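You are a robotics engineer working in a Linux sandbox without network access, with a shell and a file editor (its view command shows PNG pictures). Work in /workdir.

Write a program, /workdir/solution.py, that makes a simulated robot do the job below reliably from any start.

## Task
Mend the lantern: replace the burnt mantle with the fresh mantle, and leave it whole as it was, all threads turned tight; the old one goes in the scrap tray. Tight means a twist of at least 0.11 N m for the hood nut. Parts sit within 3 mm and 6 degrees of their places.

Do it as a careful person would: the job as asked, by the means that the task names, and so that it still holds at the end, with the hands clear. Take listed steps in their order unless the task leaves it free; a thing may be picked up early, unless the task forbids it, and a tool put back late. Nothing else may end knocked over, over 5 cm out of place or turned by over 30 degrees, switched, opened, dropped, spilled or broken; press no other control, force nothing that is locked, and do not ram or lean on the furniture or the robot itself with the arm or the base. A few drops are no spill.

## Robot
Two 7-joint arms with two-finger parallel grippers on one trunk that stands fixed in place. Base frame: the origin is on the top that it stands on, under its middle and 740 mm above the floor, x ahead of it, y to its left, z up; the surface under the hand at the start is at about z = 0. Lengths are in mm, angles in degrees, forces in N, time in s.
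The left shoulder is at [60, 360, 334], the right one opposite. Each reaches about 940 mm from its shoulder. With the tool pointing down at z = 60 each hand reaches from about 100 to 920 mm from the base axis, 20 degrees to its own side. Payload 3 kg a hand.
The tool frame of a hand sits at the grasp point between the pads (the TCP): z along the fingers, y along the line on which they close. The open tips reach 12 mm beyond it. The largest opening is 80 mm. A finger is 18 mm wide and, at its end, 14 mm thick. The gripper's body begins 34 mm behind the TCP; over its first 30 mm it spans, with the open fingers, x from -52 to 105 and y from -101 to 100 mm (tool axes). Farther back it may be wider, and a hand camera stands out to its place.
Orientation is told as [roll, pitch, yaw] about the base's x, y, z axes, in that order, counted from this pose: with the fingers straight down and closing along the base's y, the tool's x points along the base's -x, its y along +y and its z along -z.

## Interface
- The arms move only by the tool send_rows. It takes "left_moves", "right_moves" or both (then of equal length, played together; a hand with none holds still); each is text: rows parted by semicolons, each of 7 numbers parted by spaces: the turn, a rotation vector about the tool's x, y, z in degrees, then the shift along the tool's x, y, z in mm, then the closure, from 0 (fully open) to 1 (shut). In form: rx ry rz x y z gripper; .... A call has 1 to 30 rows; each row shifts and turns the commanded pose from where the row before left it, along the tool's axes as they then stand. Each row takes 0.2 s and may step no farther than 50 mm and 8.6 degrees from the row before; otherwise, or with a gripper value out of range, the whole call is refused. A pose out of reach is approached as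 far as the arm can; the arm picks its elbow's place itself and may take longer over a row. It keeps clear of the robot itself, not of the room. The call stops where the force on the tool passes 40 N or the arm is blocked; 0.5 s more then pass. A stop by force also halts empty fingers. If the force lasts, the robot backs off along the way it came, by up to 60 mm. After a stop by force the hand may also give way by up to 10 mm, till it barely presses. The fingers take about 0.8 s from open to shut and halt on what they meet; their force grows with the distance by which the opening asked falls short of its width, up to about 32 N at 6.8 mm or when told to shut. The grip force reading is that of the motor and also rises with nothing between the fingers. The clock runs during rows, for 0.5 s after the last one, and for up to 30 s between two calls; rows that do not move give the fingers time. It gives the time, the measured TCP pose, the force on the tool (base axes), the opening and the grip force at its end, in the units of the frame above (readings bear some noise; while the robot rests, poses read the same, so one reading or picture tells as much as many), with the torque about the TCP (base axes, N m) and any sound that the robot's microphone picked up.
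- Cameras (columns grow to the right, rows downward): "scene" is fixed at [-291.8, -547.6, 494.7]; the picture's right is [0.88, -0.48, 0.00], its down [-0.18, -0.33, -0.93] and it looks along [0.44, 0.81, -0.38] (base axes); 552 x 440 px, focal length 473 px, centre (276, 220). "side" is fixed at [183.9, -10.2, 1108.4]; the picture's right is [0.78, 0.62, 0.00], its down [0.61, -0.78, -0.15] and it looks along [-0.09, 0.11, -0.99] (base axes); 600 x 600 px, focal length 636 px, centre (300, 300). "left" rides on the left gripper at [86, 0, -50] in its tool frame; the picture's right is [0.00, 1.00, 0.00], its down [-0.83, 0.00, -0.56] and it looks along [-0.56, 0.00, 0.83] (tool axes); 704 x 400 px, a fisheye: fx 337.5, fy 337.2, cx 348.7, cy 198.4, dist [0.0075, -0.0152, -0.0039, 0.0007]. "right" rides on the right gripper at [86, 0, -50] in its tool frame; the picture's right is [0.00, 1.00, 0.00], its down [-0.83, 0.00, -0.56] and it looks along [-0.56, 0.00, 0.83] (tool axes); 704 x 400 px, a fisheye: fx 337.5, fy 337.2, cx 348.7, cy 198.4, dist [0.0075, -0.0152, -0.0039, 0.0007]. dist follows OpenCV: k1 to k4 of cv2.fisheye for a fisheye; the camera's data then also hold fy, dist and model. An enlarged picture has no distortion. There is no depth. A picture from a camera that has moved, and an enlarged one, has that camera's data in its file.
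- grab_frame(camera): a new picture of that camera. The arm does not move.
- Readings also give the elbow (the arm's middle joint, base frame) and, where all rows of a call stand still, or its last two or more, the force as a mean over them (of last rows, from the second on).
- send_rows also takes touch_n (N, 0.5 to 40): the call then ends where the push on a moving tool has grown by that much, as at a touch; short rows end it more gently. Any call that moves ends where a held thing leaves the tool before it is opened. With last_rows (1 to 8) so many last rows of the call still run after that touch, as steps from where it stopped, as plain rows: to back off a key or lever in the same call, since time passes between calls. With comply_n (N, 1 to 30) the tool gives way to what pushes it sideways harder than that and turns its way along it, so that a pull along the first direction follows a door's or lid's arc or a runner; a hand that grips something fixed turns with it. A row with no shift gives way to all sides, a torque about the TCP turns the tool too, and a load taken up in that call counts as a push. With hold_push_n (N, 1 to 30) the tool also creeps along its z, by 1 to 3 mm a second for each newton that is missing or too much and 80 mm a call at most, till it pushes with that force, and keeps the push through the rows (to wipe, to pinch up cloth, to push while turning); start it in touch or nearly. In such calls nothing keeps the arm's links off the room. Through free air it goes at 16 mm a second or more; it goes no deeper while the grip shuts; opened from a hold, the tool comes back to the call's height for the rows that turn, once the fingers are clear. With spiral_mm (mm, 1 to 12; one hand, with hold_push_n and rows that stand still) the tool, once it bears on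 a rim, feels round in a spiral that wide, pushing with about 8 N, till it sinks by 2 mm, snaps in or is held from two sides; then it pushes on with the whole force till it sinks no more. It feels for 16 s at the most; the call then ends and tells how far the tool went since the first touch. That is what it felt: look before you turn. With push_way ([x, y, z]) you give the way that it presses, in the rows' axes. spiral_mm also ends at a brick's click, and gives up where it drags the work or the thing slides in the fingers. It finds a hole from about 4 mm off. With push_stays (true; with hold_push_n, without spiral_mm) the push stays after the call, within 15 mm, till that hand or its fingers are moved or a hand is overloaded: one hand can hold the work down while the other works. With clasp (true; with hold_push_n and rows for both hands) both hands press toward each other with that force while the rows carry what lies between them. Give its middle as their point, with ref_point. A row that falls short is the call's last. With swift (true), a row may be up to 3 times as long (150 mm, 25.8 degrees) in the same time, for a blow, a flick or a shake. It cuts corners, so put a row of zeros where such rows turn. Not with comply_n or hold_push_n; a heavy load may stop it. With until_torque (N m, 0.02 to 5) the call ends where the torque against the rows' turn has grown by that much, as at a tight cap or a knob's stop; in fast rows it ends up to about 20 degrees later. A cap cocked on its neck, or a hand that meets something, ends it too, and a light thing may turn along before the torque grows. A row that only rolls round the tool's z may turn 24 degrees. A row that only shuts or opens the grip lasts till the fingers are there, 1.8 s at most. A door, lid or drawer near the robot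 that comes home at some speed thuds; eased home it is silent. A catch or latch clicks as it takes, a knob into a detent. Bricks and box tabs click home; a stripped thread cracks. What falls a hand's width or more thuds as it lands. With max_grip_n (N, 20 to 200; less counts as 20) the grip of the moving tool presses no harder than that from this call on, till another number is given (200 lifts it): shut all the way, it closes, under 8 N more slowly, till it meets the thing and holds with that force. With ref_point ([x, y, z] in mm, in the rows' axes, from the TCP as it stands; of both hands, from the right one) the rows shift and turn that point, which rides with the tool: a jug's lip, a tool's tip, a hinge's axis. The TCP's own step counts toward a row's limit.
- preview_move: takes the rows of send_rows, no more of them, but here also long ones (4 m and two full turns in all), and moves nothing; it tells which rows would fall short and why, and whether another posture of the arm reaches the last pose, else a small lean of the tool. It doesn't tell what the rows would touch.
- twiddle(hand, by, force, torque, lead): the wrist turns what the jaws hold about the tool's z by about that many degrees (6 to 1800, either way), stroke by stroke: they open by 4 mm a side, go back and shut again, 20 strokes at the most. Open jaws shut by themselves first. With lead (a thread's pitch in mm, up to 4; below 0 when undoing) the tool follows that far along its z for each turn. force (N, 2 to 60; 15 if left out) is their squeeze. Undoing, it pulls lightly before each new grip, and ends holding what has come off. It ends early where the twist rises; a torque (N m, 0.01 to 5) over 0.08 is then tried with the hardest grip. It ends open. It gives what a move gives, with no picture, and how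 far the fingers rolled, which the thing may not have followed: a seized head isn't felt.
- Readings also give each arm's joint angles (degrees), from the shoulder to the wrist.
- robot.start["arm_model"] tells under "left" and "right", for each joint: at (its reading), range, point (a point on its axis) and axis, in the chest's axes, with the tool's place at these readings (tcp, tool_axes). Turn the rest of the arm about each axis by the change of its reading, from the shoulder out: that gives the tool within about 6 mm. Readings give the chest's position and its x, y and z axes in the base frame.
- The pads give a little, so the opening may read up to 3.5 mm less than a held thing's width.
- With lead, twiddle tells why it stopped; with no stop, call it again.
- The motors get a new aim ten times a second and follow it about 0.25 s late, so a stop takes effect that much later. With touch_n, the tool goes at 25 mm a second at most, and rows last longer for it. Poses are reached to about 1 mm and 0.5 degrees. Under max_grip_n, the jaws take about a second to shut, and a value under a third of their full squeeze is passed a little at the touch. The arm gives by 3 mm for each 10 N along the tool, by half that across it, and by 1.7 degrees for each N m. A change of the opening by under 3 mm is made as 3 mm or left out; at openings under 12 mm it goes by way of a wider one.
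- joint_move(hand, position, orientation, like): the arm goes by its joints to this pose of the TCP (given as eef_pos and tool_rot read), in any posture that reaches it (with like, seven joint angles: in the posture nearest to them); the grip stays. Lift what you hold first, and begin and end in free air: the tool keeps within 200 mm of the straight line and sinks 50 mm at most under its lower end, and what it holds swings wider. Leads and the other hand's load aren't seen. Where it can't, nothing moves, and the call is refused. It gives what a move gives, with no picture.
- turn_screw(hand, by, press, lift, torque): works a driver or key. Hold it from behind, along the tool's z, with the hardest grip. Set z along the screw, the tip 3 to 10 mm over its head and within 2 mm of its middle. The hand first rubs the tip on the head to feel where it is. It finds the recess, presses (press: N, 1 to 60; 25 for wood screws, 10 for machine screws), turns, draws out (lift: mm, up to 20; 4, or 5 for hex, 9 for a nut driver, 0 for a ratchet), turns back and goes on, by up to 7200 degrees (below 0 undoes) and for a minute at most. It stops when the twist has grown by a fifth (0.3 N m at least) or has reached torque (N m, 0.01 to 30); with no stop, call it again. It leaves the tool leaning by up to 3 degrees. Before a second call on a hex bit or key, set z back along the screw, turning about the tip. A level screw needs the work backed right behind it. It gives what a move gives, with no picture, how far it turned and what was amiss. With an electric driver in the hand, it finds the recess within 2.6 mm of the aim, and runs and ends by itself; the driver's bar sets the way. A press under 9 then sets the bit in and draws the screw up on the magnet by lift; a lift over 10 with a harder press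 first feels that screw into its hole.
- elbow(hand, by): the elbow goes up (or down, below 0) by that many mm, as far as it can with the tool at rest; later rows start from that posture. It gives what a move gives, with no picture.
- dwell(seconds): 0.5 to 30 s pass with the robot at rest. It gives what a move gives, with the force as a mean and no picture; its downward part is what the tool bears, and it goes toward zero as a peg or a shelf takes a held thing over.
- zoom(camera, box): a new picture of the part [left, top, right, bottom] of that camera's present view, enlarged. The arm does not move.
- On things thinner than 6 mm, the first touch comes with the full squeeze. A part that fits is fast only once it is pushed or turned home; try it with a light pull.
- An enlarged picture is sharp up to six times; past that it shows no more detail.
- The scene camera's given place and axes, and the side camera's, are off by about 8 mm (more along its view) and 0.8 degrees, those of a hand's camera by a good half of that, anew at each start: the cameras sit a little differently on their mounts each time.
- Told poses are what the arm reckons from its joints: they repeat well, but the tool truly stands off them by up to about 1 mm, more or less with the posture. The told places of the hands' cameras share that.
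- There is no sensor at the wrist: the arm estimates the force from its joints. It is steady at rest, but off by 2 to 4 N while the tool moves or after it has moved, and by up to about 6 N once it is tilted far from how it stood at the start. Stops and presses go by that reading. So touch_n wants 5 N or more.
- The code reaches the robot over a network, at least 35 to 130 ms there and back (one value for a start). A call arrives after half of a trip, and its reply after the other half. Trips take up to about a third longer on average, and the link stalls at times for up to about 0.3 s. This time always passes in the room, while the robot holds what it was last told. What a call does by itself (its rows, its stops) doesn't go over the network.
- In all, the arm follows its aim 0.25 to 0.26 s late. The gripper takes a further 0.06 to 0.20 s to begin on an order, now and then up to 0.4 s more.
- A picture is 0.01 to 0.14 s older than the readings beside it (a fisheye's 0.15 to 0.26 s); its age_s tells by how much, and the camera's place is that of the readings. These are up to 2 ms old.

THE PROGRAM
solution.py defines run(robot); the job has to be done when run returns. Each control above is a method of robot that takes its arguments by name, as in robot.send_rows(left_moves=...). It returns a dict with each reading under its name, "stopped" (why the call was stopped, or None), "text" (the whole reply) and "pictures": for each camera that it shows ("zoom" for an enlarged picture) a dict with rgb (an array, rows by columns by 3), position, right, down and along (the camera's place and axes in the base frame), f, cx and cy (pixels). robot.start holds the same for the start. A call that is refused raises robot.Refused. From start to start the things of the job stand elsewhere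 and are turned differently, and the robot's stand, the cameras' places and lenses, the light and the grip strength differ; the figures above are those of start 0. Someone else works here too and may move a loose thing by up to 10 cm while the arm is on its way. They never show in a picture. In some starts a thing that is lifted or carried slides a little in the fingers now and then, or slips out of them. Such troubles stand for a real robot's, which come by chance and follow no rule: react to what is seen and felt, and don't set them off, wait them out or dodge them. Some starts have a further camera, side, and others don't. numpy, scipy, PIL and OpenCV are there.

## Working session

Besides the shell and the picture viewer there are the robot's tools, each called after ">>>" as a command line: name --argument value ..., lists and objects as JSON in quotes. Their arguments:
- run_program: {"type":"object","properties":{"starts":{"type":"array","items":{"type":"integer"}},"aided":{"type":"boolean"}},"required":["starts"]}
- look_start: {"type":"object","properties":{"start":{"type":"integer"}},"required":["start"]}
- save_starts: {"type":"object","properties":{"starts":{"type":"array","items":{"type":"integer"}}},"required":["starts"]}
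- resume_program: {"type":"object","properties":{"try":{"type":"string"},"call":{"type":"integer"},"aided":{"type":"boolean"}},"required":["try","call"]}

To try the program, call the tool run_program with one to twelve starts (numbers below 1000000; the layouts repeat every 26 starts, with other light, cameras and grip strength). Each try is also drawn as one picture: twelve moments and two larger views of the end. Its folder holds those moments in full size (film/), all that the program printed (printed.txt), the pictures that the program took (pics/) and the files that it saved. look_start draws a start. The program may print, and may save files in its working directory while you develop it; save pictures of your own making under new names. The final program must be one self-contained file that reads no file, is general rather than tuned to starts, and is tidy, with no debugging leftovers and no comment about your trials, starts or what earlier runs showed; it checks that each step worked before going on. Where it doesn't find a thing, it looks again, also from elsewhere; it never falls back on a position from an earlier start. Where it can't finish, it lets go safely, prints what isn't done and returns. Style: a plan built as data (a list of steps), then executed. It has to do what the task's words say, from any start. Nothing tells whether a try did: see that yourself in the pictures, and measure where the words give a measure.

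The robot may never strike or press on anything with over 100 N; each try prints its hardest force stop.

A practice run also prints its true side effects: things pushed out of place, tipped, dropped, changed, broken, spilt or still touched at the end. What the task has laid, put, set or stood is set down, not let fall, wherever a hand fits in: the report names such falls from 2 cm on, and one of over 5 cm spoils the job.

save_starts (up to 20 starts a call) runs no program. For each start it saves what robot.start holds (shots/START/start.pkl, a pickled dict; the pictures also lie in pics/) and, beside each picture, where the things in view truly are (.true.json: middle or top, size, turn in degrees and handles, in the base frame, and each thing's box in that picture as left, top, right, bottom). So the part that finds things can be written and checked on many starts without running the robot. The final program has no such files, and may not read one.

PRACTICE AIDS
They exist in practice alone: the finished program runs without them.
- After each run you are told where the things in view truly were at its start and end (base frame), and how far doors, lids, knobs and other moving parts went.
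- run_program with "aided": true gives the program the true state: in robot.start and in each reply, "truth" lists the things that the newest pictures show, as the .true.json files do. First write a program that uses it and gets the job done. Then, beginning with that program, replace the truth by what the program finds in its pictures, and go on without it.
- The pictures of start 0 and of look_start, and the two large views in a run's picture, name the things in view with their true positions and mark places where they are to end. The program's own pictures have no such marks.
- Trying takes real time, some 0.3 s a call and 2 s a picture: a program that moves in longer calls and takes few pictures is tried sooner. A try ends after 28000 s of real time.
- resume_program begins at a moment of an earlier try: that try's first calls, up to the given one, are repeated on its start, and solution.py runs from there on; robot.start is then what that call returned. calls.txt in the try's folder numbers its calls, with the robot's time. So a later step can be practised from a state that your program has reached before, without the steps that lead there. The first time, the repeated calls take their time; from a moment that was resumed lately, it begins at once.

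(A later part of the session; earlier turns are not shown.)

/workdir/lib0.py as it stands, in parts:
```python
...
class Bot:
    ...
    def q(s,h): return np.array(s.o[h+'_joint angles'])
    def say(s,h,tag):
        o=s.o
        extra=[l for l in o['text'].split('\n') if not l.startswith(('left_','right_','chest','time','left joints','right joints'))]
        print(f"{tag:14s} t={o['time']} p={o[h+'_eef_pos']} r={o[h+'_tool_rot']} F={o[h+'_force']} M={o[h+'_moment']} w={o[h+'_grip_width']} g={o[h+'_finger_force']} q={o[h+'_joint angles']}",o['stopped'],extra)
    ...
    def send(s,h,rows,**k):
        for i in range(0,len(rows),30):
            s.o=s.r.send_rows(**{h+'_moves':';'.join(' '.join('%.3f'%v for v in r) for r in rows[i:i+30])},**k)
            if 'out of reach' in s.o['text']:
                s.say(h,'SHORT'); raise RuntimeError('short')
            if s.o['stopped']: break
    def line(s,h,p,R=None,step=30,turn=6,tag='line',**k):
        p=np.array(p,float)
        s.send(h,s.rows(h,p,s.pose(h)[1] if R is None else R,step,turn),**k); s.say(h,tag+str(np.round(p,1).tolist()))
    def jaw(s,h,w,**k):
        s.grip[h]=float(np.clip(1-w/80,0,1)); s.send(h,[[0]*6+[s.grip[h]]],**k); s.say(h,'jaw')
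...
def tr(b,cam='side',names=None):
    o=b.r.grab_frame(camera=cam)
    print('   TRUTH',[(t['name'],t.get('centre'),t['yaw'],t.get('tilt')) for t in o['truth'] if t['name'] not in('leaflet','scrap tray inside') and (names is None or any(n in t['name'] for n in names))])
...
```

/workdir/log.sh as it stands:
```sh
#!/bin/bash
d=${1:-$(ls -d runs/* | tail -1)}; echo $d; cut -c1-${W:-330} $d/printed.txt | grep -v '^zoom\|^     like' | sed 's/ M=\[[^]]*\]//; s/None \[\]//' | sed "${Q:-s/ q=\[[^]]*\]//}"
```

```bash
cd /workdir; W=330 ./log.sh | grep -v ' 280.0\]' | sed 's/stopped in row.*force on the tool changed.*/TOUCH/' | cut -c1-230 | grep -v '^left_\|^chest'; tail -1 runs/013_start1/calls.txt
```

```text
runs/013_start1
jaw            t=410.6 p=[328.2, -32.3, 281.3] r=[0.4, 0.3, 20.2] F=[-0.3, -1.2, 0.6] w=54.8 g=0.0 None ['stops so far: 2, the hardest at 40 N']
line[329.0, -32.0, 63.0] t=412.8 p=[329.5, -33.0, 62.4] r=[0.1, 0.2, 20.1] F=[0.6, -0.6, -0.4] w=54.8 g=0.1 None ['stops so far: 2, the hardest at 40 N']
line[329.0, -32.0, 23.0] t=414.2 p=[328.8, -31.3, 22.4] r=[0.1, 0.1, 20.1] F=[1.1, 0.1, -0.8] w=54.8 g=0.1 None ['stops so far: 2, the hardest at 40 N']
jaw            t=416.0 p=[328.8, -31.1, 23.4] r=[0.0, 0.0, 20.1] F=[0.7, -1.0, 2.2] w=32.5 g=19.1 None ['stops so far: 2, the hardest at 40 N']
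line[329.0, -32.0, 265.0] t=418.3 p=[330.4, -32.9, 264.8] r=[0.1, 0.1, 20.2] F=[0.6, 0.3, -1.1] w=32.5 g=18.6 None ['stops so far: 2, the hardest at 40 N']
line[190.0, 50.0, 265.0] t=420.1 p=[189.9, 50.3, 264.6] r=[0.1, 0.1, 20.2] F=[-0.9, 0.2, -1.2] w=32.5 g=19.4 None ['stops so far: 2, the hardest at 40 N']
line[193.0, 50.0, 252.0] t=421.4 p=[192.9, 49.9, 252.1] r=[0.1, 0.2, 20.2] F=[0.2, 0.5, -1.2] w=32.5 g=18.9 None ['stops so far: 2, the hardest at 40 N']
line[193.0, 50.0, 205.0] t=422.6 p=[193.1, 50.0, 248.5] r=[0.1, 0.1, 20.2] F=[0.1, 0.7, -0.5] w=32.5 g=18.7 TOUCH
   TRUTH [('lantern hood', [194.0, 50.0, 236.0], -87.0, 1), ('hood nut', [329.0, -132.0, 7.0], 80.0, 0), ('lantern base', [209.0, 50.0, 113.0], -90.0, 0)]
line[192.0, 50.0, 252.0] t=423.4 p=[192.1, 49.8, 252.0] r=[0.1, 0.1, 20.2] F=[0.6, 0.2, -1.6] w=32.5 g=18.9 None ['stops so far: 2, the hardest at 40 N']
line[192.0, 50.0, 205.0] t=424.6 p=[192.2, 50.1, 248.5] r=[0.1, 0.1, 20.2] F=[1.8, 0.8, -0.3] w=32.5 g=18.8 TOUCH
   TRUTH [('lantern hood', [193.0, 50.0, 236.0], -87.0, 1), ('hood nut', [329.0, -132.0, 7.0], 80.0, 0), ('lantern base', [209.0, 50.0, 113.0], -90.0, 0)]
line[191.0, 51.0, 252.0] t=425.5 p=[190.6, 51.2, 252.4] r=[0.1, 0.1, 20.2] F=[1.9, -0.5, -1.2] w=32.5 g=18.9 None ['stops so far: 2, the hardest at 40 N']
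line[191.0, 51.0, 205.0] t=426.7 p=[191.0, 51.0, 247.9] r=[0.1, 0.1, 20.2] F=[1.3, -0.8, -0.4] w=32.5 g=18.8 TOUCH
   TRUTH [('lantern hood', [192.0, 51.0, 236.0], -87.0, 2), ('hood nut', [329.0, -132.0, 7.0], 80.0, 0), ('lantern base', [209.0, 50.0, 113.0], -90.0, 0)]
line[190.0, 50.0, 252.0] t=427.5 p=[190.3, 49.9, 252.4] r=[0.1, 0.1, 20.2] F=[1.1, 0.2, -1.7] w=32.5 g=18.7 None ['stops so far: 2, the hardest at 40 N']
line[190.0, 50.0, 205.0] t=431.2 p=[190.0, 50.2, 210.2] r=[0.1, 0.1, 20.2] F=[1.2, -0.1, 0.8] w=32.5 g=18.7 TOUCH
   TRUTH [('lantern hood', [191.0, 50.0, 198.0], -86.0, 0), ('hood nut', [329.0, -132.0, 7.0], 80.0, 0), ('lantern base', [209.0, 50.0, 113.0], -90.0, 0)]
jaw            t=432.3 p=[190.0, 50.2, 210.2] r=[0.1, 0.1, 20.2] F=[1.2, 0.0, 1.2] w=55.5 g=0.0 None ['stops so far: 2, the hardest at 40 N']
jaw            t=436.7 p=[328.4, -132.6, 279.3] r=[0.2, 0.1, 20.2] F=[-0.7, -1.4, 0.3] w=45.6 g=0.0 None ['stops so far: 2, the hardest at 40 N']
line[329.0, -132.0, 55.0] t=439.0 p=[328.9, -131.9, 55.0] r=[0.1, 0.2, 20.2] F=[1.4, 0.6, -0.2] w=45.6 g=0.1 None ['stops so far: 2, the hardest at 40 N']
line[329.0, -132.0, 15.0] t=440.6 p=[328.8, -132.1, 15.7] r=[0.2, 0.1, 20.1] F=[0.3, 1.5, -0.6] w=45.6 g=0.0 None ['stops so far: 2, the hardest at 40 N']
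jaw            t=442.3 p=[328.8, -132.0, 15.6] r=[0.2, 0.1, 20.1] F=[0.4, 1.4, -0.5] w=24.4 g=19.3 None ['stops so far: 2, the hardest at 40 N']
line[329.0, -132.0, 255.0] t=444.6 p=[328.9, -132.3, 254.7] r=[0.2, 0.2, 20.2] F=[0.2, -1.4, -2.3] w=24.4 g=19.2 None ['stops so far: 2, the hardest at 40 N']
line[190.0, 50.0, 255.0] t=446.8 p=[191.2, 51.3, 255.0] r=[0.2, 0.1, 20.2] F=[0.9, -0.1, -1.0] w=24.4 g=18.9 None ['stops so far: 2, the hardest at 40 N']
line[193.0, 50.0, 243.0] t=448.1 p=[193.1, 49.2, 242.7] r=[0.2, 0.2, 20.2] F=[1.2, -1.1, -0.5] w=24.4 g=19.0 None ['stops so far: 2, the hardest at 40 N']
line[193.0, 50.0, 225.0] t=449.3 p=[193.1, 49.5, 240.9] r=[0.2, 0.2, 20.2] F=[1.4, -2.3, 0.0] w=24.4 g=19.2 TOUCH
   TRUTH [('hood nut', [194.0, 50.0, 232.0], 80.0, 0), ('lantern base', [209.0, 50.0, 113.0], -90.0, 0)]
line[192.0, 50.0, 243.0] t=450.2 p=[192.0, 50.7, 242.9] r=[0.2, 0.2, 20.2] F=[2.8, -2.4, -0.7] w=24.4 g=18.7 None ['stops so far: 2, the hardest at 40 N']
line[192.0, 50.0, 225.0] t=451.4 p=[192.0, 50.9, 240.9] r=[0.2, 0.2, 20.2] F=[2.5, -1.2, 0.4] w=24.4 g=18.8 TOUCH
   TRUTH [('hood nut', [193.0, 51.0, 232.0], 80.0, 1), ('lantern base', [209.0, 50.0, 113.0], -90.0, 0)]
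line[191.0, 51.0, 243.0] t=452.3 p=[191.1, 49.8, 243.0] r=[0.2, 0.1, 20.2] F=[1.6, -0.6, -0.7] w=24.4 g=19.1 None ['stops so far: 2, the hardest at 40 N']
line[191.0, 51.0, 225.0] t=453.8 p=[191.2, 51.0, 240.9] r=[0.2, 0.2, 20.2] F=[1.6, -0.2, 0.0] w=24.4 g=19.7 TOUCH
   TRUTH [('hood nut', [192.0, 51.0, 232.0], 80.0, 1), ('lantern base', [209.0, 50.0, 113.0], -90.0, 0)]
line[190.0, 50.0, 243.0] t=454.6 p=[189.4, 49.4, 243.3] r=[0.2, 0.1, 20.2] F=[1.8, -0.1, -2.0] w=24.4 g=19.5 None ['stops so far: 2, the hardest at 40 N']
line[190.0, 50.0, 225.0] t=456.1 p=[189.4, 49.9, 239.5] r=[0.2, 0.2, 20.2] F=[1.2, 0.7, -2.3] w=24.4 g=19.5 TOUCH
   TRUTH [('hood nut', [191.0, 50.0, 231.0], 80.0, 1), ('lantern base', [209.0, 50.0, 113.0], -90.0, 0)]
twiddle        t=518.2 p=[189.7, 49.8, 235.0] r=[0.5, 0.3, -60.0] F=[0.9, -0.5, -0.5] w=37.9 g=0.2 None ['stops so far: 2, the hardest at 40 N', 'fingers rolled: 980.0', 'strokes: 6']
   TRUTH [('lantern hood', [190.0, 50.0, 198.0], -86.0, 0), ('hood nut', [189.0, 50.0, 219.0], 177.0, 0), ('lantern base', [208.0, 50.0, 113.0], -89.0, 0)]
twiddle        t=578.7 p=[189.8, 49.7, 233.0] r=[0.3, -0.3, -60.6] F=[1.8, -0.3, -0.5] w=37.9 g=0.0 None ['stops so far: 2, the hardest at 40 N', 'fingers rolled: 900.0', 'strokes: 6']
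   TRUTH [('lantern hood', [190.0, 50.0, 198.0], -86.0, 0), ('hood nut', [189.0, 50.0, 217.0], -4.0, 0), ('lantern base', [208.0, 50.0, 113.0], -90.0, 0)]
time: 578.7
right_eef_pos: [189.8, 49.7, 233.0]
right_tool_rot: [0.3, -0.3, -60.6]
right_force: [1.8, -0.3, -0.5]
right_mean force: [1.82, -0.03, -0.75]
right_moment: [-0.1, 0.16, 0.09]
right_grip_width: 37.9
right_finger_force: 0.0
right_joint angles: [22.5, -18.1, 50.8, 147.4, 19.0, 45.9, 119.0]
right_elbow: [-9.0, -320.0, 651.0]
stops so far: 2, the hardest at 40 N
fingers rolled: 900.0
strokes: 6
226 578.8 s grab_frame
```

```bash
cd /workdir; head -4 runs/013_start1/printed.txt | cut -c1-500; cat > e.py <<'E'
def run(robot):
    b=Bot(robot); h='right'
    L=np.array([190,50,0.]); Z=np.array([0,0,1.])
    tr(b,names=['nut','base','hood'])
    b.grip[h]=0.5; b.line(h,L+Z*225,step=5)
    for k in range(3):
        b.o=robot.twiddle(hand=h,by=900,lead=1.0,force=20,torque=0.16); b.say(h,'twiddle'); tr(b,names=['nut','base','hood'])
        if b.o['stopped']: break
    b.line(h,L+Z*225,step=5)
    q7=b.q(h)[6]; print('q7',q7)
    b.send(h,[[0,0,-12,0,0,0,0.5]]*int(max(1,(q7+20)//12))); b.say(h,'back')
    b.jaw(h,0,max_grip_n=200)
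    for k in range(14):
        b.send(h,[[0,0,1 if k<6 else 3,0,0,0,1]]*2); print(k,b.o[h+'_moment'],b.o[h+'_tool_rot'],b.o[h+'_force'],[l for l in b.o['text'].split('\n') if 'heard' in l or 'stop' in l])
        if k%3==1: tr(b,names=['nut','base'])
    for k in range(4):
        b.send(h,[[0,0,-2,0,0,0,1]]*2); print(k,b.o[h+'_moment'],b.o[h+'_tool_rot'],b.o[h+'_force'])
    tr(b,names=['nut','base'])
E
cat lib0.py e.py > solution.py
```

```text
line[191.2, 49.9, 280.0] t=407.2 p=[191.5, 49.7, 280.0] r=[0.4, 0.4, 20.1] F=[1.7, 0.1, -1.9] M=[-0.08, 0.18, 0.13] w=0.0 g=7.0 q=[11.7, -31.0, 58.0, 143.1, 31.4, 58.6, 27.8] None ['stops so far: 2, the hardest at 40 N']
line[329.0, -32.0, 280.0] t=409.3 p=[328.4, -32.4, 281.4] r=[0.4, 0.3, 20.2] F=[-0.3, -1.2, 0.6] M=[0.0, 0.13, 0.02] w=0.0 g=7.3 q=[1.5, -26.0, 47.6, 144.8, 23.6, 55.9, 12.1] None ['stops so far: 2, the hardest at 40 N']
jaw            t=410.6 p=[328.2, -32.3, 281.3] r=[0.4, 0.3, 20.2] F=[-0.3, -1.2, 0.6] M=[-0.01, 0.14, 0.02] w=54.8 g=0.0 q=[1.5, -26.0, 47.7, 144.8, 23.6, 55.9, 12.1] None ['stops so far: 2, the hardest at 40 N']
line[329.0, -32.0, 63.0] t=412.8 p=[329.5, -33.0, 62.4] r=[0.1, 0.2, 20.1] F=[0.6, -0.6, -0.4] M=[-0.07, 0.1, 0.16] w=54.8 g=0.1 q=[4.2, 20.0, 38.9, 148.5, -38.8, 19.9, 58.3] None ['stops so far: 2, the hardest at 40 N']
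```

>>> resume_program --try "013_start1" --call 226 --aided true

```text
start 1: the program ran to its end; ended at 645 s after 31 calls; force stops 0; side effects: lan nut is still touched; picture: runs/014_start1/film.png
truly, at the start (base frame, mm): fresh mantle middle [223.0, 303.0, 19.0], turned 158.0 degrees; lantern globe middle [190.0, 50.0, 157.0], turned -90.0 degrees; globe guard middle [190.0, 50.0, 158.0], turned -90.0 degrees; lantern hood middle [190.0, 50.0, 198.0], turned -90.0 degrees; hood nut middle [190.0, 50.0, 216.0], turned -90.0 degrees; burnt mantle middle [190.0, 50.0, 159.0], turned -90.0 degrees; scrap tray inside top [241.0, -202.0, 4.0], turned -79.0 degrees; leaflet middle [556.0, 349.0, 133.0], turned -79.0 degrees
truly, at the end (base frame, mm): fresh mantle middle [190.0, 48.0, 159.0], turned -130.0 degrees; lantern globe middle [190.0, 49.0, 157.0], turned -88.0 degrees; globe guard middle [190.0, 49.0, 158.0], turned -90.0 degrees; lantern hood middle [190.0, 49.0, 198.0], turned -89.0 degrees; hood nut middle [190.0, 49.0, 216.0], turned -53.0 degrees; burnt mantle middle [248.0, -200.0, 23.0], turned -91.0 degrees; scrap tray inside top [241.0, -202.0, 4.0], turned -79.0 degrees; lantern base middle [209.0, 49.0, 113.0], turned -91.0 degrees; mantle block middle [180.0, 250.0, 13.0], turned -90.0 degrees; scrap tray middle [241.0, -202.0, 15.0], turned -79.0 degrees
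2, the hardest at 40 N']
jaw            t=627.0 p=[189.7, 50.0, 225.2] r=[-0.3, 0.1, 127.2] F=[2.2, 2.4, -1.9] M=[-0.3, 0.18, -0.07] w=24.1 g=33.4 q=[47.3, -12.0, 25.7, 148.4, 7.3, 42.5, -60.1] None ['stops so far: 2, the hardest at 40 N']
0 [-0.27, 0.08, 0.15] [-0.3, 0.1, 125.4] [1.5, 0.7, -1.5] ['stops so far: 2, the hardest at 40 N']
1 [-0.39, 0.28, 0.15] [-0.3, 0.1, 123.4] [1.1, 0.2, -0.4] ['stops so far: 2, the hardest at 40 N']
   TRUTH [('hood nut', [189.0, 50.0, 216.0], -24.0, 0), ('lantern base', [208.0, 50.0, 113.0], -90.0, 0)]
2 [-0.18, 0.08, 0.22] [-0.3, 0.1, 121.0] [1.9, 1.6, -0.9] ['stops so far: 2, the hardest at 40 N']
3 [-0.13, 0.14, 0.25] [-0.3, 0.1, 119.2] [0.5, 0.2, -0.6] ['stops so far: 2, the hardest at 40 N']
4 [-0.22, -0.04, 0.26] [-0.3, 0.1, 117.2] [0.4, -0.2, -0.9] ['stops so far: 2, the hardest at 40 N']
   TRUTH [('hood nut', [189.0, 50.0, 216.0], -30.0, 0), ('lantern base', [208.0, 50.0, 113.0], -90.0, 0)]
5 [-0.28, 0.03, 0.43] [-0.4, 0.1, 115.4] [-0.7, -0.9, -0.9] ['stops so far: 2, the hardest at 40 N']
6 [-0.29, 0.08, 0.3] [-0.4, 0.1, 109.3] [0.5, -0.2, 0.2] ['stops so far: 2, the hardest at 40 N']
7 [-0.06, 0.37, 0.12] [-0.3, 0.2, 103.2] [1.8, 0.1, -0.2] ['stops so far: 2, the hardest at 40 N']
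   TRUTH [('hood nut', [189.0, 50.0, 216.0], -36.0, 0), ('lantern base', [208.0, 50.0, 113.0], -90.0, 0)]
8 [-0.15, 0.21, 0.34] [-0.2, 0.2, 97.4] [1.7, -1.2, -1.1] ['stops so far: 2, the hardest at 40 N']
9 [-0.19, 0.2, 0.06] [-0.2, -0.2, 91.1] [2.0, -1.3, 1.3] ['stops so far: 2, the hardest at 40 N']
10 [-0.24, 0.25, 0.39] [-0.2, -0.2, 85.4] [1.4, 1.7, 0.7] ['stops so far: 2, the hardest at 40 N']
   TRUTH [('hood nut', [190.0, 49.0, 216.0], -49.0, 0), ('lantern base', [209.0, 49.0, 113.0], -91.0, 0)]
11 [-0.3, 0.2, 0.4] [-0.2, -0.2, 79.4] [1.4, 0.5, 0.8] ['stops so far: 2, the hardest at 40 N']
12 [-0.4, 0.01, 0.17] [-0.2, -0.2, 73.5] [1.3, 1.2, -0.9] ['stops so far: 2, the hardest at 40 N']
13 [-0.26, 0.35, 0.51] [-0.2, -0.1, 67.5] [2.5, 0.3, -0.6] ['stops so far: 2, the hardest at 40 N']
   TRUTH [('hood nut', [190.0, 49.0, 216.0], -66.0, 0), ('lantern base', [209.0, 49.0, 113.0], -91.0, 0)]
0 [-0.14, 0.27, -0.19] [-0.1, -0.2, 70.7] [1.6, 0.9, -0.2]
1 [-0.17, 0.15, -0.01] [-0.1, -0.2, 74.7] [1.8, -0.3, -0.6]
2 [-0.05, 0.23, -0.17] [-0.1, -0.2, 78.4] [0.8, -0.1, -0.9]
3 [-0.23, 0.36, -0.07] [-0.1, -0.2, 82.7] [1.7, 0.6, -1.4]
   TRUTH [('hood nut', [190.0, 49.0, 216.0], -53.0, 0), ('lantern base', [209.0, 49.0, 113.0], -91.0, 0)]
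```

```bash
cd /workdir; cut -c1-420 runs/014_start1/printed.txt | sed "s/'stops so far[^']*'//g; s/ q=\[[^]]*\]//"
```

```text
   TRUTH [('lantern hood', [190.0, 50.0, 198.0], -86.0, 0), ('hood nut', [189.0, 50.0, 217.0], -4.0, 0), ('lantern base', [208.0, 50.0, 113.0], -90.0, 0)]
line[190.0, 50.0, 225.0] t=579.9 p=[189.5, 50.2, 224.5] r=[0.3, -0.3, -60.5] F=[0.4, -0.4, 1.1] M=[-0.15, 0.06, 0.32] w=40.9 g=0.0 None []
twiddle        t=623.9 p=[189.7, 50.3, 222.2] r=[-0.3, 0.1, 115.1] F=[0.0, 0.3, -1.5] M=[-0.16, 0.18, 0.06] w=37.9 g=0.0 the twist at the wrist rose to the torque asked for [, 'fingers rolled: 364.0', 'strokes: 5', 'stopped: the twist at the wrist rose to the torque asked for']
   TRUTH [('lantern hood', [190.0, 50.0, 198.0], -87.0, 0), ('hood nut', [189.0, 50.0, 216.0], -21.0, 0), ('lantern base', [208.0, 50.0, 113.0], -90.0, 0)]
line[190.0, 50.0, 225.0] t=625.3 p=[189.6, 49.9, 225.2] r=[-0.3, 0.0, 115.1] F=[0.8, -0.4, 0.3] M=[-0.18, 0.07, 0.22] w=40.9 g=0.2 None []
q7 -48.3
back           t=626.0 p=[189.6, 49.9, 225.2] r=[-0.3, 0.1, 127.2] F=[1.5, 1.5, -1.8] M=[-0.28, 0.22, -0.08] w=40.9 g=0.1 None []
jaw            t=627.0 p=[189.7, 50.0, 225.2] r=[-0.3, 0.1, 127.2] F=[2.2, 2.4, -1.9] M=[-0.3, 0.18, -0.07] w=24.1 g=33.4 None []
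0 [-0.27, 0.08, 0.15] [-0.3, 0.1, 125.4] [1.5, 0.7, -1.5] []
1 [-0.39, 0.28, 0.15] [-0.3, 0.1, 123.4] [1.1, 0.2, -0.4] []
   TRUTH [('hood nut', [189.0, 50.0, 216.0], -24.0, 0), ('lantern base', [208.0, 50.0, 113.0], -90.0, 0)]
2 [-0.18, 0.08, 0.22] [-0.3, 0.1, 121.0] [1.9, 1.6, -0.9] []
3 [-0.13, 0.14, 0.25] [-0.3, 0.1, 119.2] [0.5, 0.2, -0.6] []
4 [-0.22, -0.04, 0.26] [-0.3, 0.1, 117.2] [0.4, -0.2, -0.9] []
   TRUTH [('hood nut', [189.0, 50.0, 216.0], -30.0, 0), ('lantern base', [208.0, 50.0, 113.0], -90.0, 0)]
5 [-0.28, 0.03, 0.43] [-0.4, 0.1, 115.4] [-0.7, -0.9, -0.9] []
6 [-0.29, 0.08, 0.3] [-0.4, 0.1, 109.3] [0.5, -0.2, 0.2] []
7 [-0.06, 0.37, 0.12] [-0.3, 0.2, 103.2] [1.8, 0.1, -0.2] []
   TRUTH [('hood nut', [189.0, 50.0, 216.0], -36.0, 0), ('lantern base', [208.0, 50.0, 113.0], -90.0, 0)]
8 [-0.15, 0.21, 0.34] [-0.2, 0.2, 97.4] [1.7, -1.2, -1.1] []
9 [-0.19, 0.2, 0.06] [-0.2, -0.2, 91.1] [2.0, -1.3, 1.3] []
10 [-0.24, 0.25, 0.39] [-0.2, -0.2, 85.4] [1.4, 1.7, 0.7] []
   TRUTH [('hood nut', [190.0, 49.0, 216.0], -49.0, 0), ('lantern base', [209.0, 49.0, 113.0], -91.0, 0)]
11 [-0.3, 0.2, 0.4] [-0.2, -0.2, 79.4] [1.4, 0.5, 0.8] []
12 [-0.4, 0.01, 0.17] [-0.2, -0.2, 73.5] [1.3, 1.2, -0.9] []
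13 [-0.26, 0.35, 0.51] [-0.2, -0.1, 67.5] [2.5, 0.3, -0.6] []
   TRUTH [('hood nut', [190.0, 49.0, 216.0], -66.0, 0), ('lantern base', [209.0, 49.0, 113.0], -91.0, 0)]
0 [-0.14, 0.27, -0.19] [-0.1, -0.2, 70.7] [1.6, 0.9, -0.2]
1 [-0.17, 0.15, -0.01] [-0.1, -0.2, 74.7] [1.8, -0.3, -0.6]
2 [-0.05, 0.23, -0.17] [-0.1, -0.2, 78.4] [0.8, -0.1, -0.9]
3 [-0.23, 0.36, -0.07] [-0.1, -0.2, 82.7] [1.7, 0.6, -1.4]
   TRUTH [('hood nut', [190.0, 49.0, 216.0], -53.0, 0), ('lantern base', [209.0, 49.0, 113.0], -91.0, 0)]
```

```bash
cd /workdir; cat > e.py <<'E'
def run(robot):
    b=Bot(robot); h='right'
    L=np.array([190,50,0.]); Z=np.array([0,0,1.])
    def note(t): print(t,'t',b.o['time'],'yaw',b.o[h+'_tool_rot'][2],'q7',b.q(h)[6],'M',b.o[h+'_moment'],'w',b.o[h+'_grip_width'],b.o[h+'_finger_force'],[l[:110] for l in b.o['text'].split('\n') if 'heard' in l or 'stopped' in l])
    def back():
        n=int((b.q(h)[6]+170)//20); b.send(h,[[0,0,-20,0,0,0,0.5]]*max(n,1)); note('back')
    b.grip[h]=0.5; b.line(h,L+Z*225,step=5); back()
    for tq in(0.03,0.06,0.1,0.15):
        for sp in(2,8):
            b.send(h,[[0,0,sp,0,0,0,0.5]]*6,until_torque=tq); note(f'air {tq} {sp}')
    back(); b.line(h,L+Z*225,step=5); b.jaw(h,0,max_grip_n=200)
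    b.send(h,[[0,0,20,0,0,0,1]]*13); note('spin'); tr(b,names=['nut','base'])
    for tq in(0.06,0.11,0.11,0.16,0.16,0.22,0.22,0.3,0.3,0.4,0.5,0.7):
        b.grip[h]=0.55; b.send(h,[[0,0,0,0,0,0,0.55]])
        if b.q(h)[6]>0: back()
        b.send(h,[[0,0,1,0,0,0,0.55]]*2)
        b.send(h,[[0,0,0,0,0,0,1]]); note('grip')
        b.send(h,[[0,0,3,0,0,0,1]]*30,until_torque=tq); note(f'turn {tq}'); tr(b,names=['nut','base'])
E
cat lib0.py e.py > solution.py
```

```text
(no output)
```

>>> resume_program --try "013_start1" --call 226 --aided true

```text
start 1: the program ran to its end; ended at 683 s after 77 calls; force stops 0; side effects: lan nut is still touched; picture: runs/015_start1/film.png
truly, at the start (base frame, mm): fresh mantle middle [223.0, 303.0, 19.0], turned 158.0 degrees; lantern globe middle [190.0, 50.0, 157.0], turned -90.0 degrees; globe guard middle [190.0, 50.0, 158.0], turned -90.0 degrees; lantern hood middle [190.0, 50.0, 198.0], turned -90.0 degrees; hood nut middle [190.0, 50.0, 216.0], turned -90.0 degrees; burnt mantle middle [190.0, 50.0, 159.0], turned -90.0 degrees; scrap tray inside top [241.0, -202.0, 4.0], turned -79.0 degrees; leaflet middle [556.0, 349.0, 133.0], turned -79.0 degrees
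truly, at the end (base frame, mm): fresh mantle middle [193.0, 51.0, 159.0], turned -168.0 degrees; lantern globe middle [193.0, 50.0, 157.0], turned -126.0 degrees; globe guard middle [194.0, 51.0, 158.0], turned -127.0 degrees; lantern hood middle [194.0, 51.0, 198.0], turned -125.0 degrees; hood nut middle [193.0, 51.0, 216.0], turned -118.0 degrees; burnt mantle middle [248.0, -200.0, 23.0], turned -91.0 degrees; scrap tray inside top [241.0, -202.0, 4.0], turned -79.0 degrees; lantern base middle [208.0, 40.0, 113.0], turned -128.0 degrees; mantle block middle [180.0, 250.0, 13.0], turned -90.0 degrees; scrap tray middle [241.0, -202.0, 15.0], turned -79.0 degrees
e measured one']
   TRUTH [('hood nut', [190.0, 49.0, 216.0], 59.0, 0), ('lantern base', [209.0, 49.0, 113.0], -90.0, 0)]
grip t 631.9 yaw 163.1 q7 -94.9 M [-0.2, 0.11, 0.19] w 23.6 33.0 []
turn 0.22 t 638.5 yaw 96.2 q7 -29.9 M [-0.3, -0.01, 0.15] w 23.7 33.4 ['stopped in row 23 (right hand): the torque grew by the amount asked; the commanded pose is now the measured on']
   TRUTH [('hood nut', [190.0, 49.0, 216.0], -5.0, 0), ('lantern base', [209.0, 49.0, 113.0], -90.0, 0)]
grip t 641.5 yaw 94.4 q7 -28.2 M [-0.25, -0.05, 0.24] w 23.8 33.7 []
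turn 0.22 t 645.0 yaw 61.8 q7 3.2 M [-0.42, 0.21, 0.11] w 23.7 33.1 ['stopped in row 13 (right hand): the torque grew by the amount asked; the commanded pose is now the measured on']
   TRUTH [('hood nut', [190.0, 49.0, 216.0], -39.0, 0), ('lantern base', [209.0, 49.0, 113.0], -90.0, 0)]
back t 648.2 yaw -138.0 q7 -152.8 M [0.01, 0.27, -0.04] w 39.8 0.1 []
grip t 650.3 yaw -140.1 q7 -150.6 M [-0.42, -0.05, 0.0] w 23.8 32.8 []
turn 0.3 t 651.5 yaw -143.7 q7 -147.5 M [-0.15, 0.28, -0.15] w 23.6 33.2 ['stopped in row 3 (right hand): the torque grew by the amount asked; the commanded pose is now the measured one']
   TRUTH [('hood nut', [190.0, 49.0, 216.0], -40.0, 0), ('lantern base', [209.0, 49.0, 113.0], -90.0, 0)]
grip t 654.5 yaw -145.5 q7 -145.7 M [-0.1, 0.18, 0.18] w 23.7 33.0 []
turn 0.3 t 655.7 yaw -151.7 q7 -139.7 M [0.03, 0.48, 0.17] w 23.7 33.1 ['stopped in row 3 (right hand): the torque grew by the amount asked; the commanded pose is now the measured one']
   TRUTH [('hood nut', [190.0, 49.0, 216.0], -46.0, 0), ('lantern base', [209.0, 49.0, 113.0], -90.0, 0)]
grip t 658.9 yaw -153.5 q7 -137.9 M [-0.02, 0.28, 0.03] w 23.7 32.8 []
turn 0.4 t 660.0 yaw -156.3 q7 -135.1 M [-0.32, 0.09, -0.05] w 23.7 32.1 ['stopped in row 3 (right hand): the torque grew by the amount asked; the commanded pose is now the measured one']
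   TRUTH [('hood nut', [190.0, 49.0, 216.0], -50.0, 0), ('lantern base', [209.0, 49.0, 113.0], -90.0, 0)]
grip t 663.0 yaw -158.0 q7 -133.3 M [-0.15, 0.05, 0.15] w 23.7 33.0 []
turn 0.5 t 672.7 yaw 112.8 q7 -46.0 M [0.04, 0.15, 0.41] w 23.8 33.0 []
   TRUTH [('hood nut', [189.0, 51.0, 216.0], -107.0, 0), ('lantern base', [206.0, 42.0, 113.0], -120.0, 0)]
grip t 675.9 yaw 110.1 q7 -43.5 M [-0.16, 0.21, 0.25] w 23.8 33.0 []
turn 0.7 t 682.9 yaw 19.9 q7 43.6 M [-0.26, -0.12, 0.18] w 23.7 33.0 []
   TRUTH [('hood nut', [193.0, 51.0, 216.0], -118.0, 0), ('lantern base', [208.0, 40.0, 113.0], -128.0, 0)]
```

```bash
cd /workdir; cut -c1-300 runs/015_start1/printed.txt | grep -v '^line\|^jaw'
```

```text
back t 583.2 yaw -140.3 q7 -149.6 M [-0.15, 0.3, -0.03] w 40.9 0.2 []
air 0.03 2 t 584.0 yaw -140.4 q7 -149.6 M [-0.22, 0.22, 0.07] w 40.9 0.0 ['stopped in row 2 (right hand): the torque grew by the amount asked; the commanded pose is now the measured one']
air 0.03 8 t 584.9 yaw -141.4 q7 -148.6 M [-0.29, 0.26, -0.06] w 40.9 0.0 ['stopped in row 2 (right hand): the torque grew by the amount asked; the commanded pose is now the measured one']
air 0.06 2 t 585.9 yaw -143.4 q7 -146.6 M [-0.12, 0.14, 0.28] w 40.9 0.1 ['stopped in row 3 (right hand): the torque grew by the amount asked; the commanded pose is now the measured one']
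air 0.06 8 t 587.7 yaw 168.3 q7 -99.3 M [-0.16, 0.41, 0.06] w 40.9 0.1 []
air 0.1 2 t 590.0 yaw 157.9 q7 -89.2 M [-0.23, 0.0, 0.13] w 40.9 0.0 ['stopped in row 6 (right hand): the torque grew by the amount asked; the commanded pose is now the measured one']
air 0.1 8 t 591.7 yaw 134.5 q7 -66.4 M [-0.34, 0.1, 0.08] w 40.9 0.0 ['stopped in row 4 (right hand): the torque grew by the amount asked; the commanded pose is now the measured one']
air 0.15 2 t 593.9 yaw 122.5 q7 -54.8 M [0.01, 0.29, 0.0] w 40.9 0.0 []
air 0.15 8 t 595.0 yaw 112.0 q7 -44.7 M [0.07, 0.4, 0.19] w 40.9 0.0 ['stopped in row 3 (right hand): the torque grew by the amount asked; the commanded pose is now the measured one']
back t 596.8 yaw -127.5 q7 -162.2 M [-0.2, 0.33, -0.04] w 40.9 0.1 []
spin t 602.4 yaw -28.0 q7 89.6 M [-0.37, 0.15, 0.04] w 24.1 33.0 []
   TRUTH [('hood nut', [190.0, 49.0, 216.0], 96.0, 0), ('lantern base', [209.0, 49.0, 113.0], -90.0, 0)]
back t 607.2 yaw -147.7 q7 -142.4 M [-0.01, -0.04, 0.29] w 40.0 0.2 []
grip t 609.4 yaw -150.0 q7 -140.1 M [0.02, 0.2, 0.12] w 24.0 32.9 []
turn 0.06 t 612.0 yaw -170.2 q7 -120.6 M [-0.08, 0.07, 0.14] w 24.0 33.3 ['stopped in row 9 (right hand): the torque grew by the amount asked; the commanded pose is now the measured one']
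   TRUTH [('hood nut', [190.0, 49.0, 216.0], 76.0, 0), ('lantern base', [209.0, 49.0, 113.0], -90.0, 0)]
grip t 615.0 yaw -172.1 q7 -118.8 M [-0.25, 0.07, 0.06] w 23.8 32.7 []
turn 0.11 t 615.9 yaw -173.1 q7 -117.9 M [-0.21, -0.03, 0.11] w 23.8 32.8 ['stopped in row 2 (right hand): the torque grew by the amount asked; the commanded pose is now the measured one']
   TRUTH [('hood nut', [190.0, 49.0, 216.0], 75.0, 0), ('lantern base', [209.0, 49.0, 113.0], -90.0, 0)]
grip t 618.9 yaw -175.4 q7 -115.7 M [-0.2, -0.29, 0.02] w 23.8 33.2 []
turn 0.11 t 620.0 yaw -178.7 q7 -112.4 M [-0.14, 0.23, 0.18] w 23.8 32.1 ['stopped in row 3 (right hand): the torque grew by the amount asked; the commanded pose is now the measured one']
   TRUTH [('hood nut', [190.0, 49.0, 216.0], 71.0, 0), ('lantern base', [209.0, 49.0, 113.0], -90.0, 0)]
grip t 623.0 yaw 179.3 q7 -110.5 M [-0.05, 0.2, 0.14] w 23.7 32.7 []
turn 0.16 t 624.3 yaw 172.4 q7 -103.8 M [-0.03, -0.05, 0.07] w 23.7 32.7 ['stopped in row 3 (right hand): the torque grew by the amount asked; the commanded pose is now the measured one']
   TRUTH [('hood nut', [190.0, 49.0, 216.0], 65.0, 0), ('lantern base', [209.0, 49.0, 113.0], -90.0, 0)]
grip t 627.3 yaw 170.6 q7 -102.1 M [-0.05, 0.2, -0.1] w 23.6 33.3 []
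turn 0.16 t 628.5 yaw 165.0 q7 -96.7 M [-0.1, -0.12, 0.21] w 23.6 33.0 ['stopped in row 4 (right hand): the torque grew by the amount asked; the commanded pose is now the measured one']
   TRUTH [('hood nut', [190.0, 49.0, 216.0], 59.0, 0), ('lantern base', [209.0, 49.0, 113.0], -90.0, 0)]
grip t 631.9 yaw 163.1 q7 -94.9 M [-0.2, 0.11, 0.19] w 23.6 33.0 []
turn 0.22 t 638.5 yaw 96.2 q7 -29.9 M [-0.3, -0.01, 0.15] w 23.7 33.4 ['stopped in row 23 (right hand): the torque grew by the amount asked; the commanded pose is now the measured on']
   TRUTH [('hood nut', [190.0, 49.0, 216.0], -5.0, 0), ('lantern base', [209.0, 49.0, 113.0], -90.0, 0)]
grip t 641.5 yaw 94.4 q7 -28.2 M [-0.25, -0.05, 0.24] w 23.8 33.7 []
turn 0.22 t 645.0 yaw 61.8 q7 3.2 M [-0.42, 0.21, 0.11] w 23.7 33.1 ['stopped in row 13 (right hand): the torque grew by the amount asked; the commanded pose is now the measured on']
   TRUTH [('hood nut', [190.0, 49.0, 216.0], -39.0, 0), ('lantern base', [209.0, 49.0, 113.0], -90.0, 0)]
back t 648.2 yaw -138.0 q7 -152.8 M [0.01, 0.27, -0.04] w 39.8 0.1 []
grip t 650.3 yaw -140.1 q7 -150.6 M [-0.42, -0.05, 0.0] w 23.8 32.8 []
turn 0.3 t 651.5 yaw -143.7 q7 -147.5 M [-0.15, 0.28, -0.15] w 23.6 33.2 ['stopped in row 3 (right hand): the torque grew by the amount asked; the commanded pose is now the measured one']
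   TRUTH [('hood nut', [190.0, 49.0, 216.0], -40.0, 0), ('lantern base', [209.0, 49.0, 113.0], -90.0, 0)]
grip t 654.5 yaw -145.5 q7 -145.7 M [-0.1, 0.18, 0.18] w 23.7 33.0 []
turn 0.3 t 655.7 yaw -151.7 q7 -139.7 M [0.03, 0.48, 0.17] w 23.7 33.1 ['stopped in row 3 (right hand): the torque grew by the amount asked; the commanded pose is now the measured one']
   TRUTH [('hood nut', [190.0, 49.0, 216.0], -46.0, 0), ('lantern base', [209.0, 49.0, 113.0], -90.0, 0)]
grip t 658.9 yaw -153.5 q7 -137.9 M [-0.02, 0.28, 0.03] w 23.7 32.8 []
turn 0.4 t 660.0 yaw -156.3 q7 -135.1 M [-0.32, 0.09, -0.05] w 23.7 32.1 ['stopped in row 3 (right hand): the torque grew by the amount asked; the commanded pose is now the measured one']
   TRUTH [('hood nut', [190.0, 49.0, 216.0], -50.0, 0), ('lantern base', [209.0, 49.0, 113.0], -90.0, 0)]
grip t 663.0 yaw -158.0 q7 -133.3 M [-0.15, 0.05, 0.15] w 23.7 33.0 []
turn 0.5 t 672.7 yaw 112.8 q7 -46.0 M [0.04, 0.15, 0.41] w 23.8 33.0 []
   TRUTH [('hood nut', [189.0, 51.0, 216.0], -107.0, 0), ('lantern base', [206.0, 42.0, 113.0], -120.0, 0)]
grip t 675.9 yaw 110.1 q7 -43.5 M [-0.16, 0.21, 0.25] w 23.8 33.0 []
turn 0.7 t 682.9 yaw 19.9 q7 43.6 M [-0.26, -0.12, 0.18] w 23.7 33.0 []
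   TRUTH [('hood nut', [193.0, 51.0, 216.0], -118.0, 0), ('lantern base', [208.0, 40.0, 113.0], -128.0, 0)]
```

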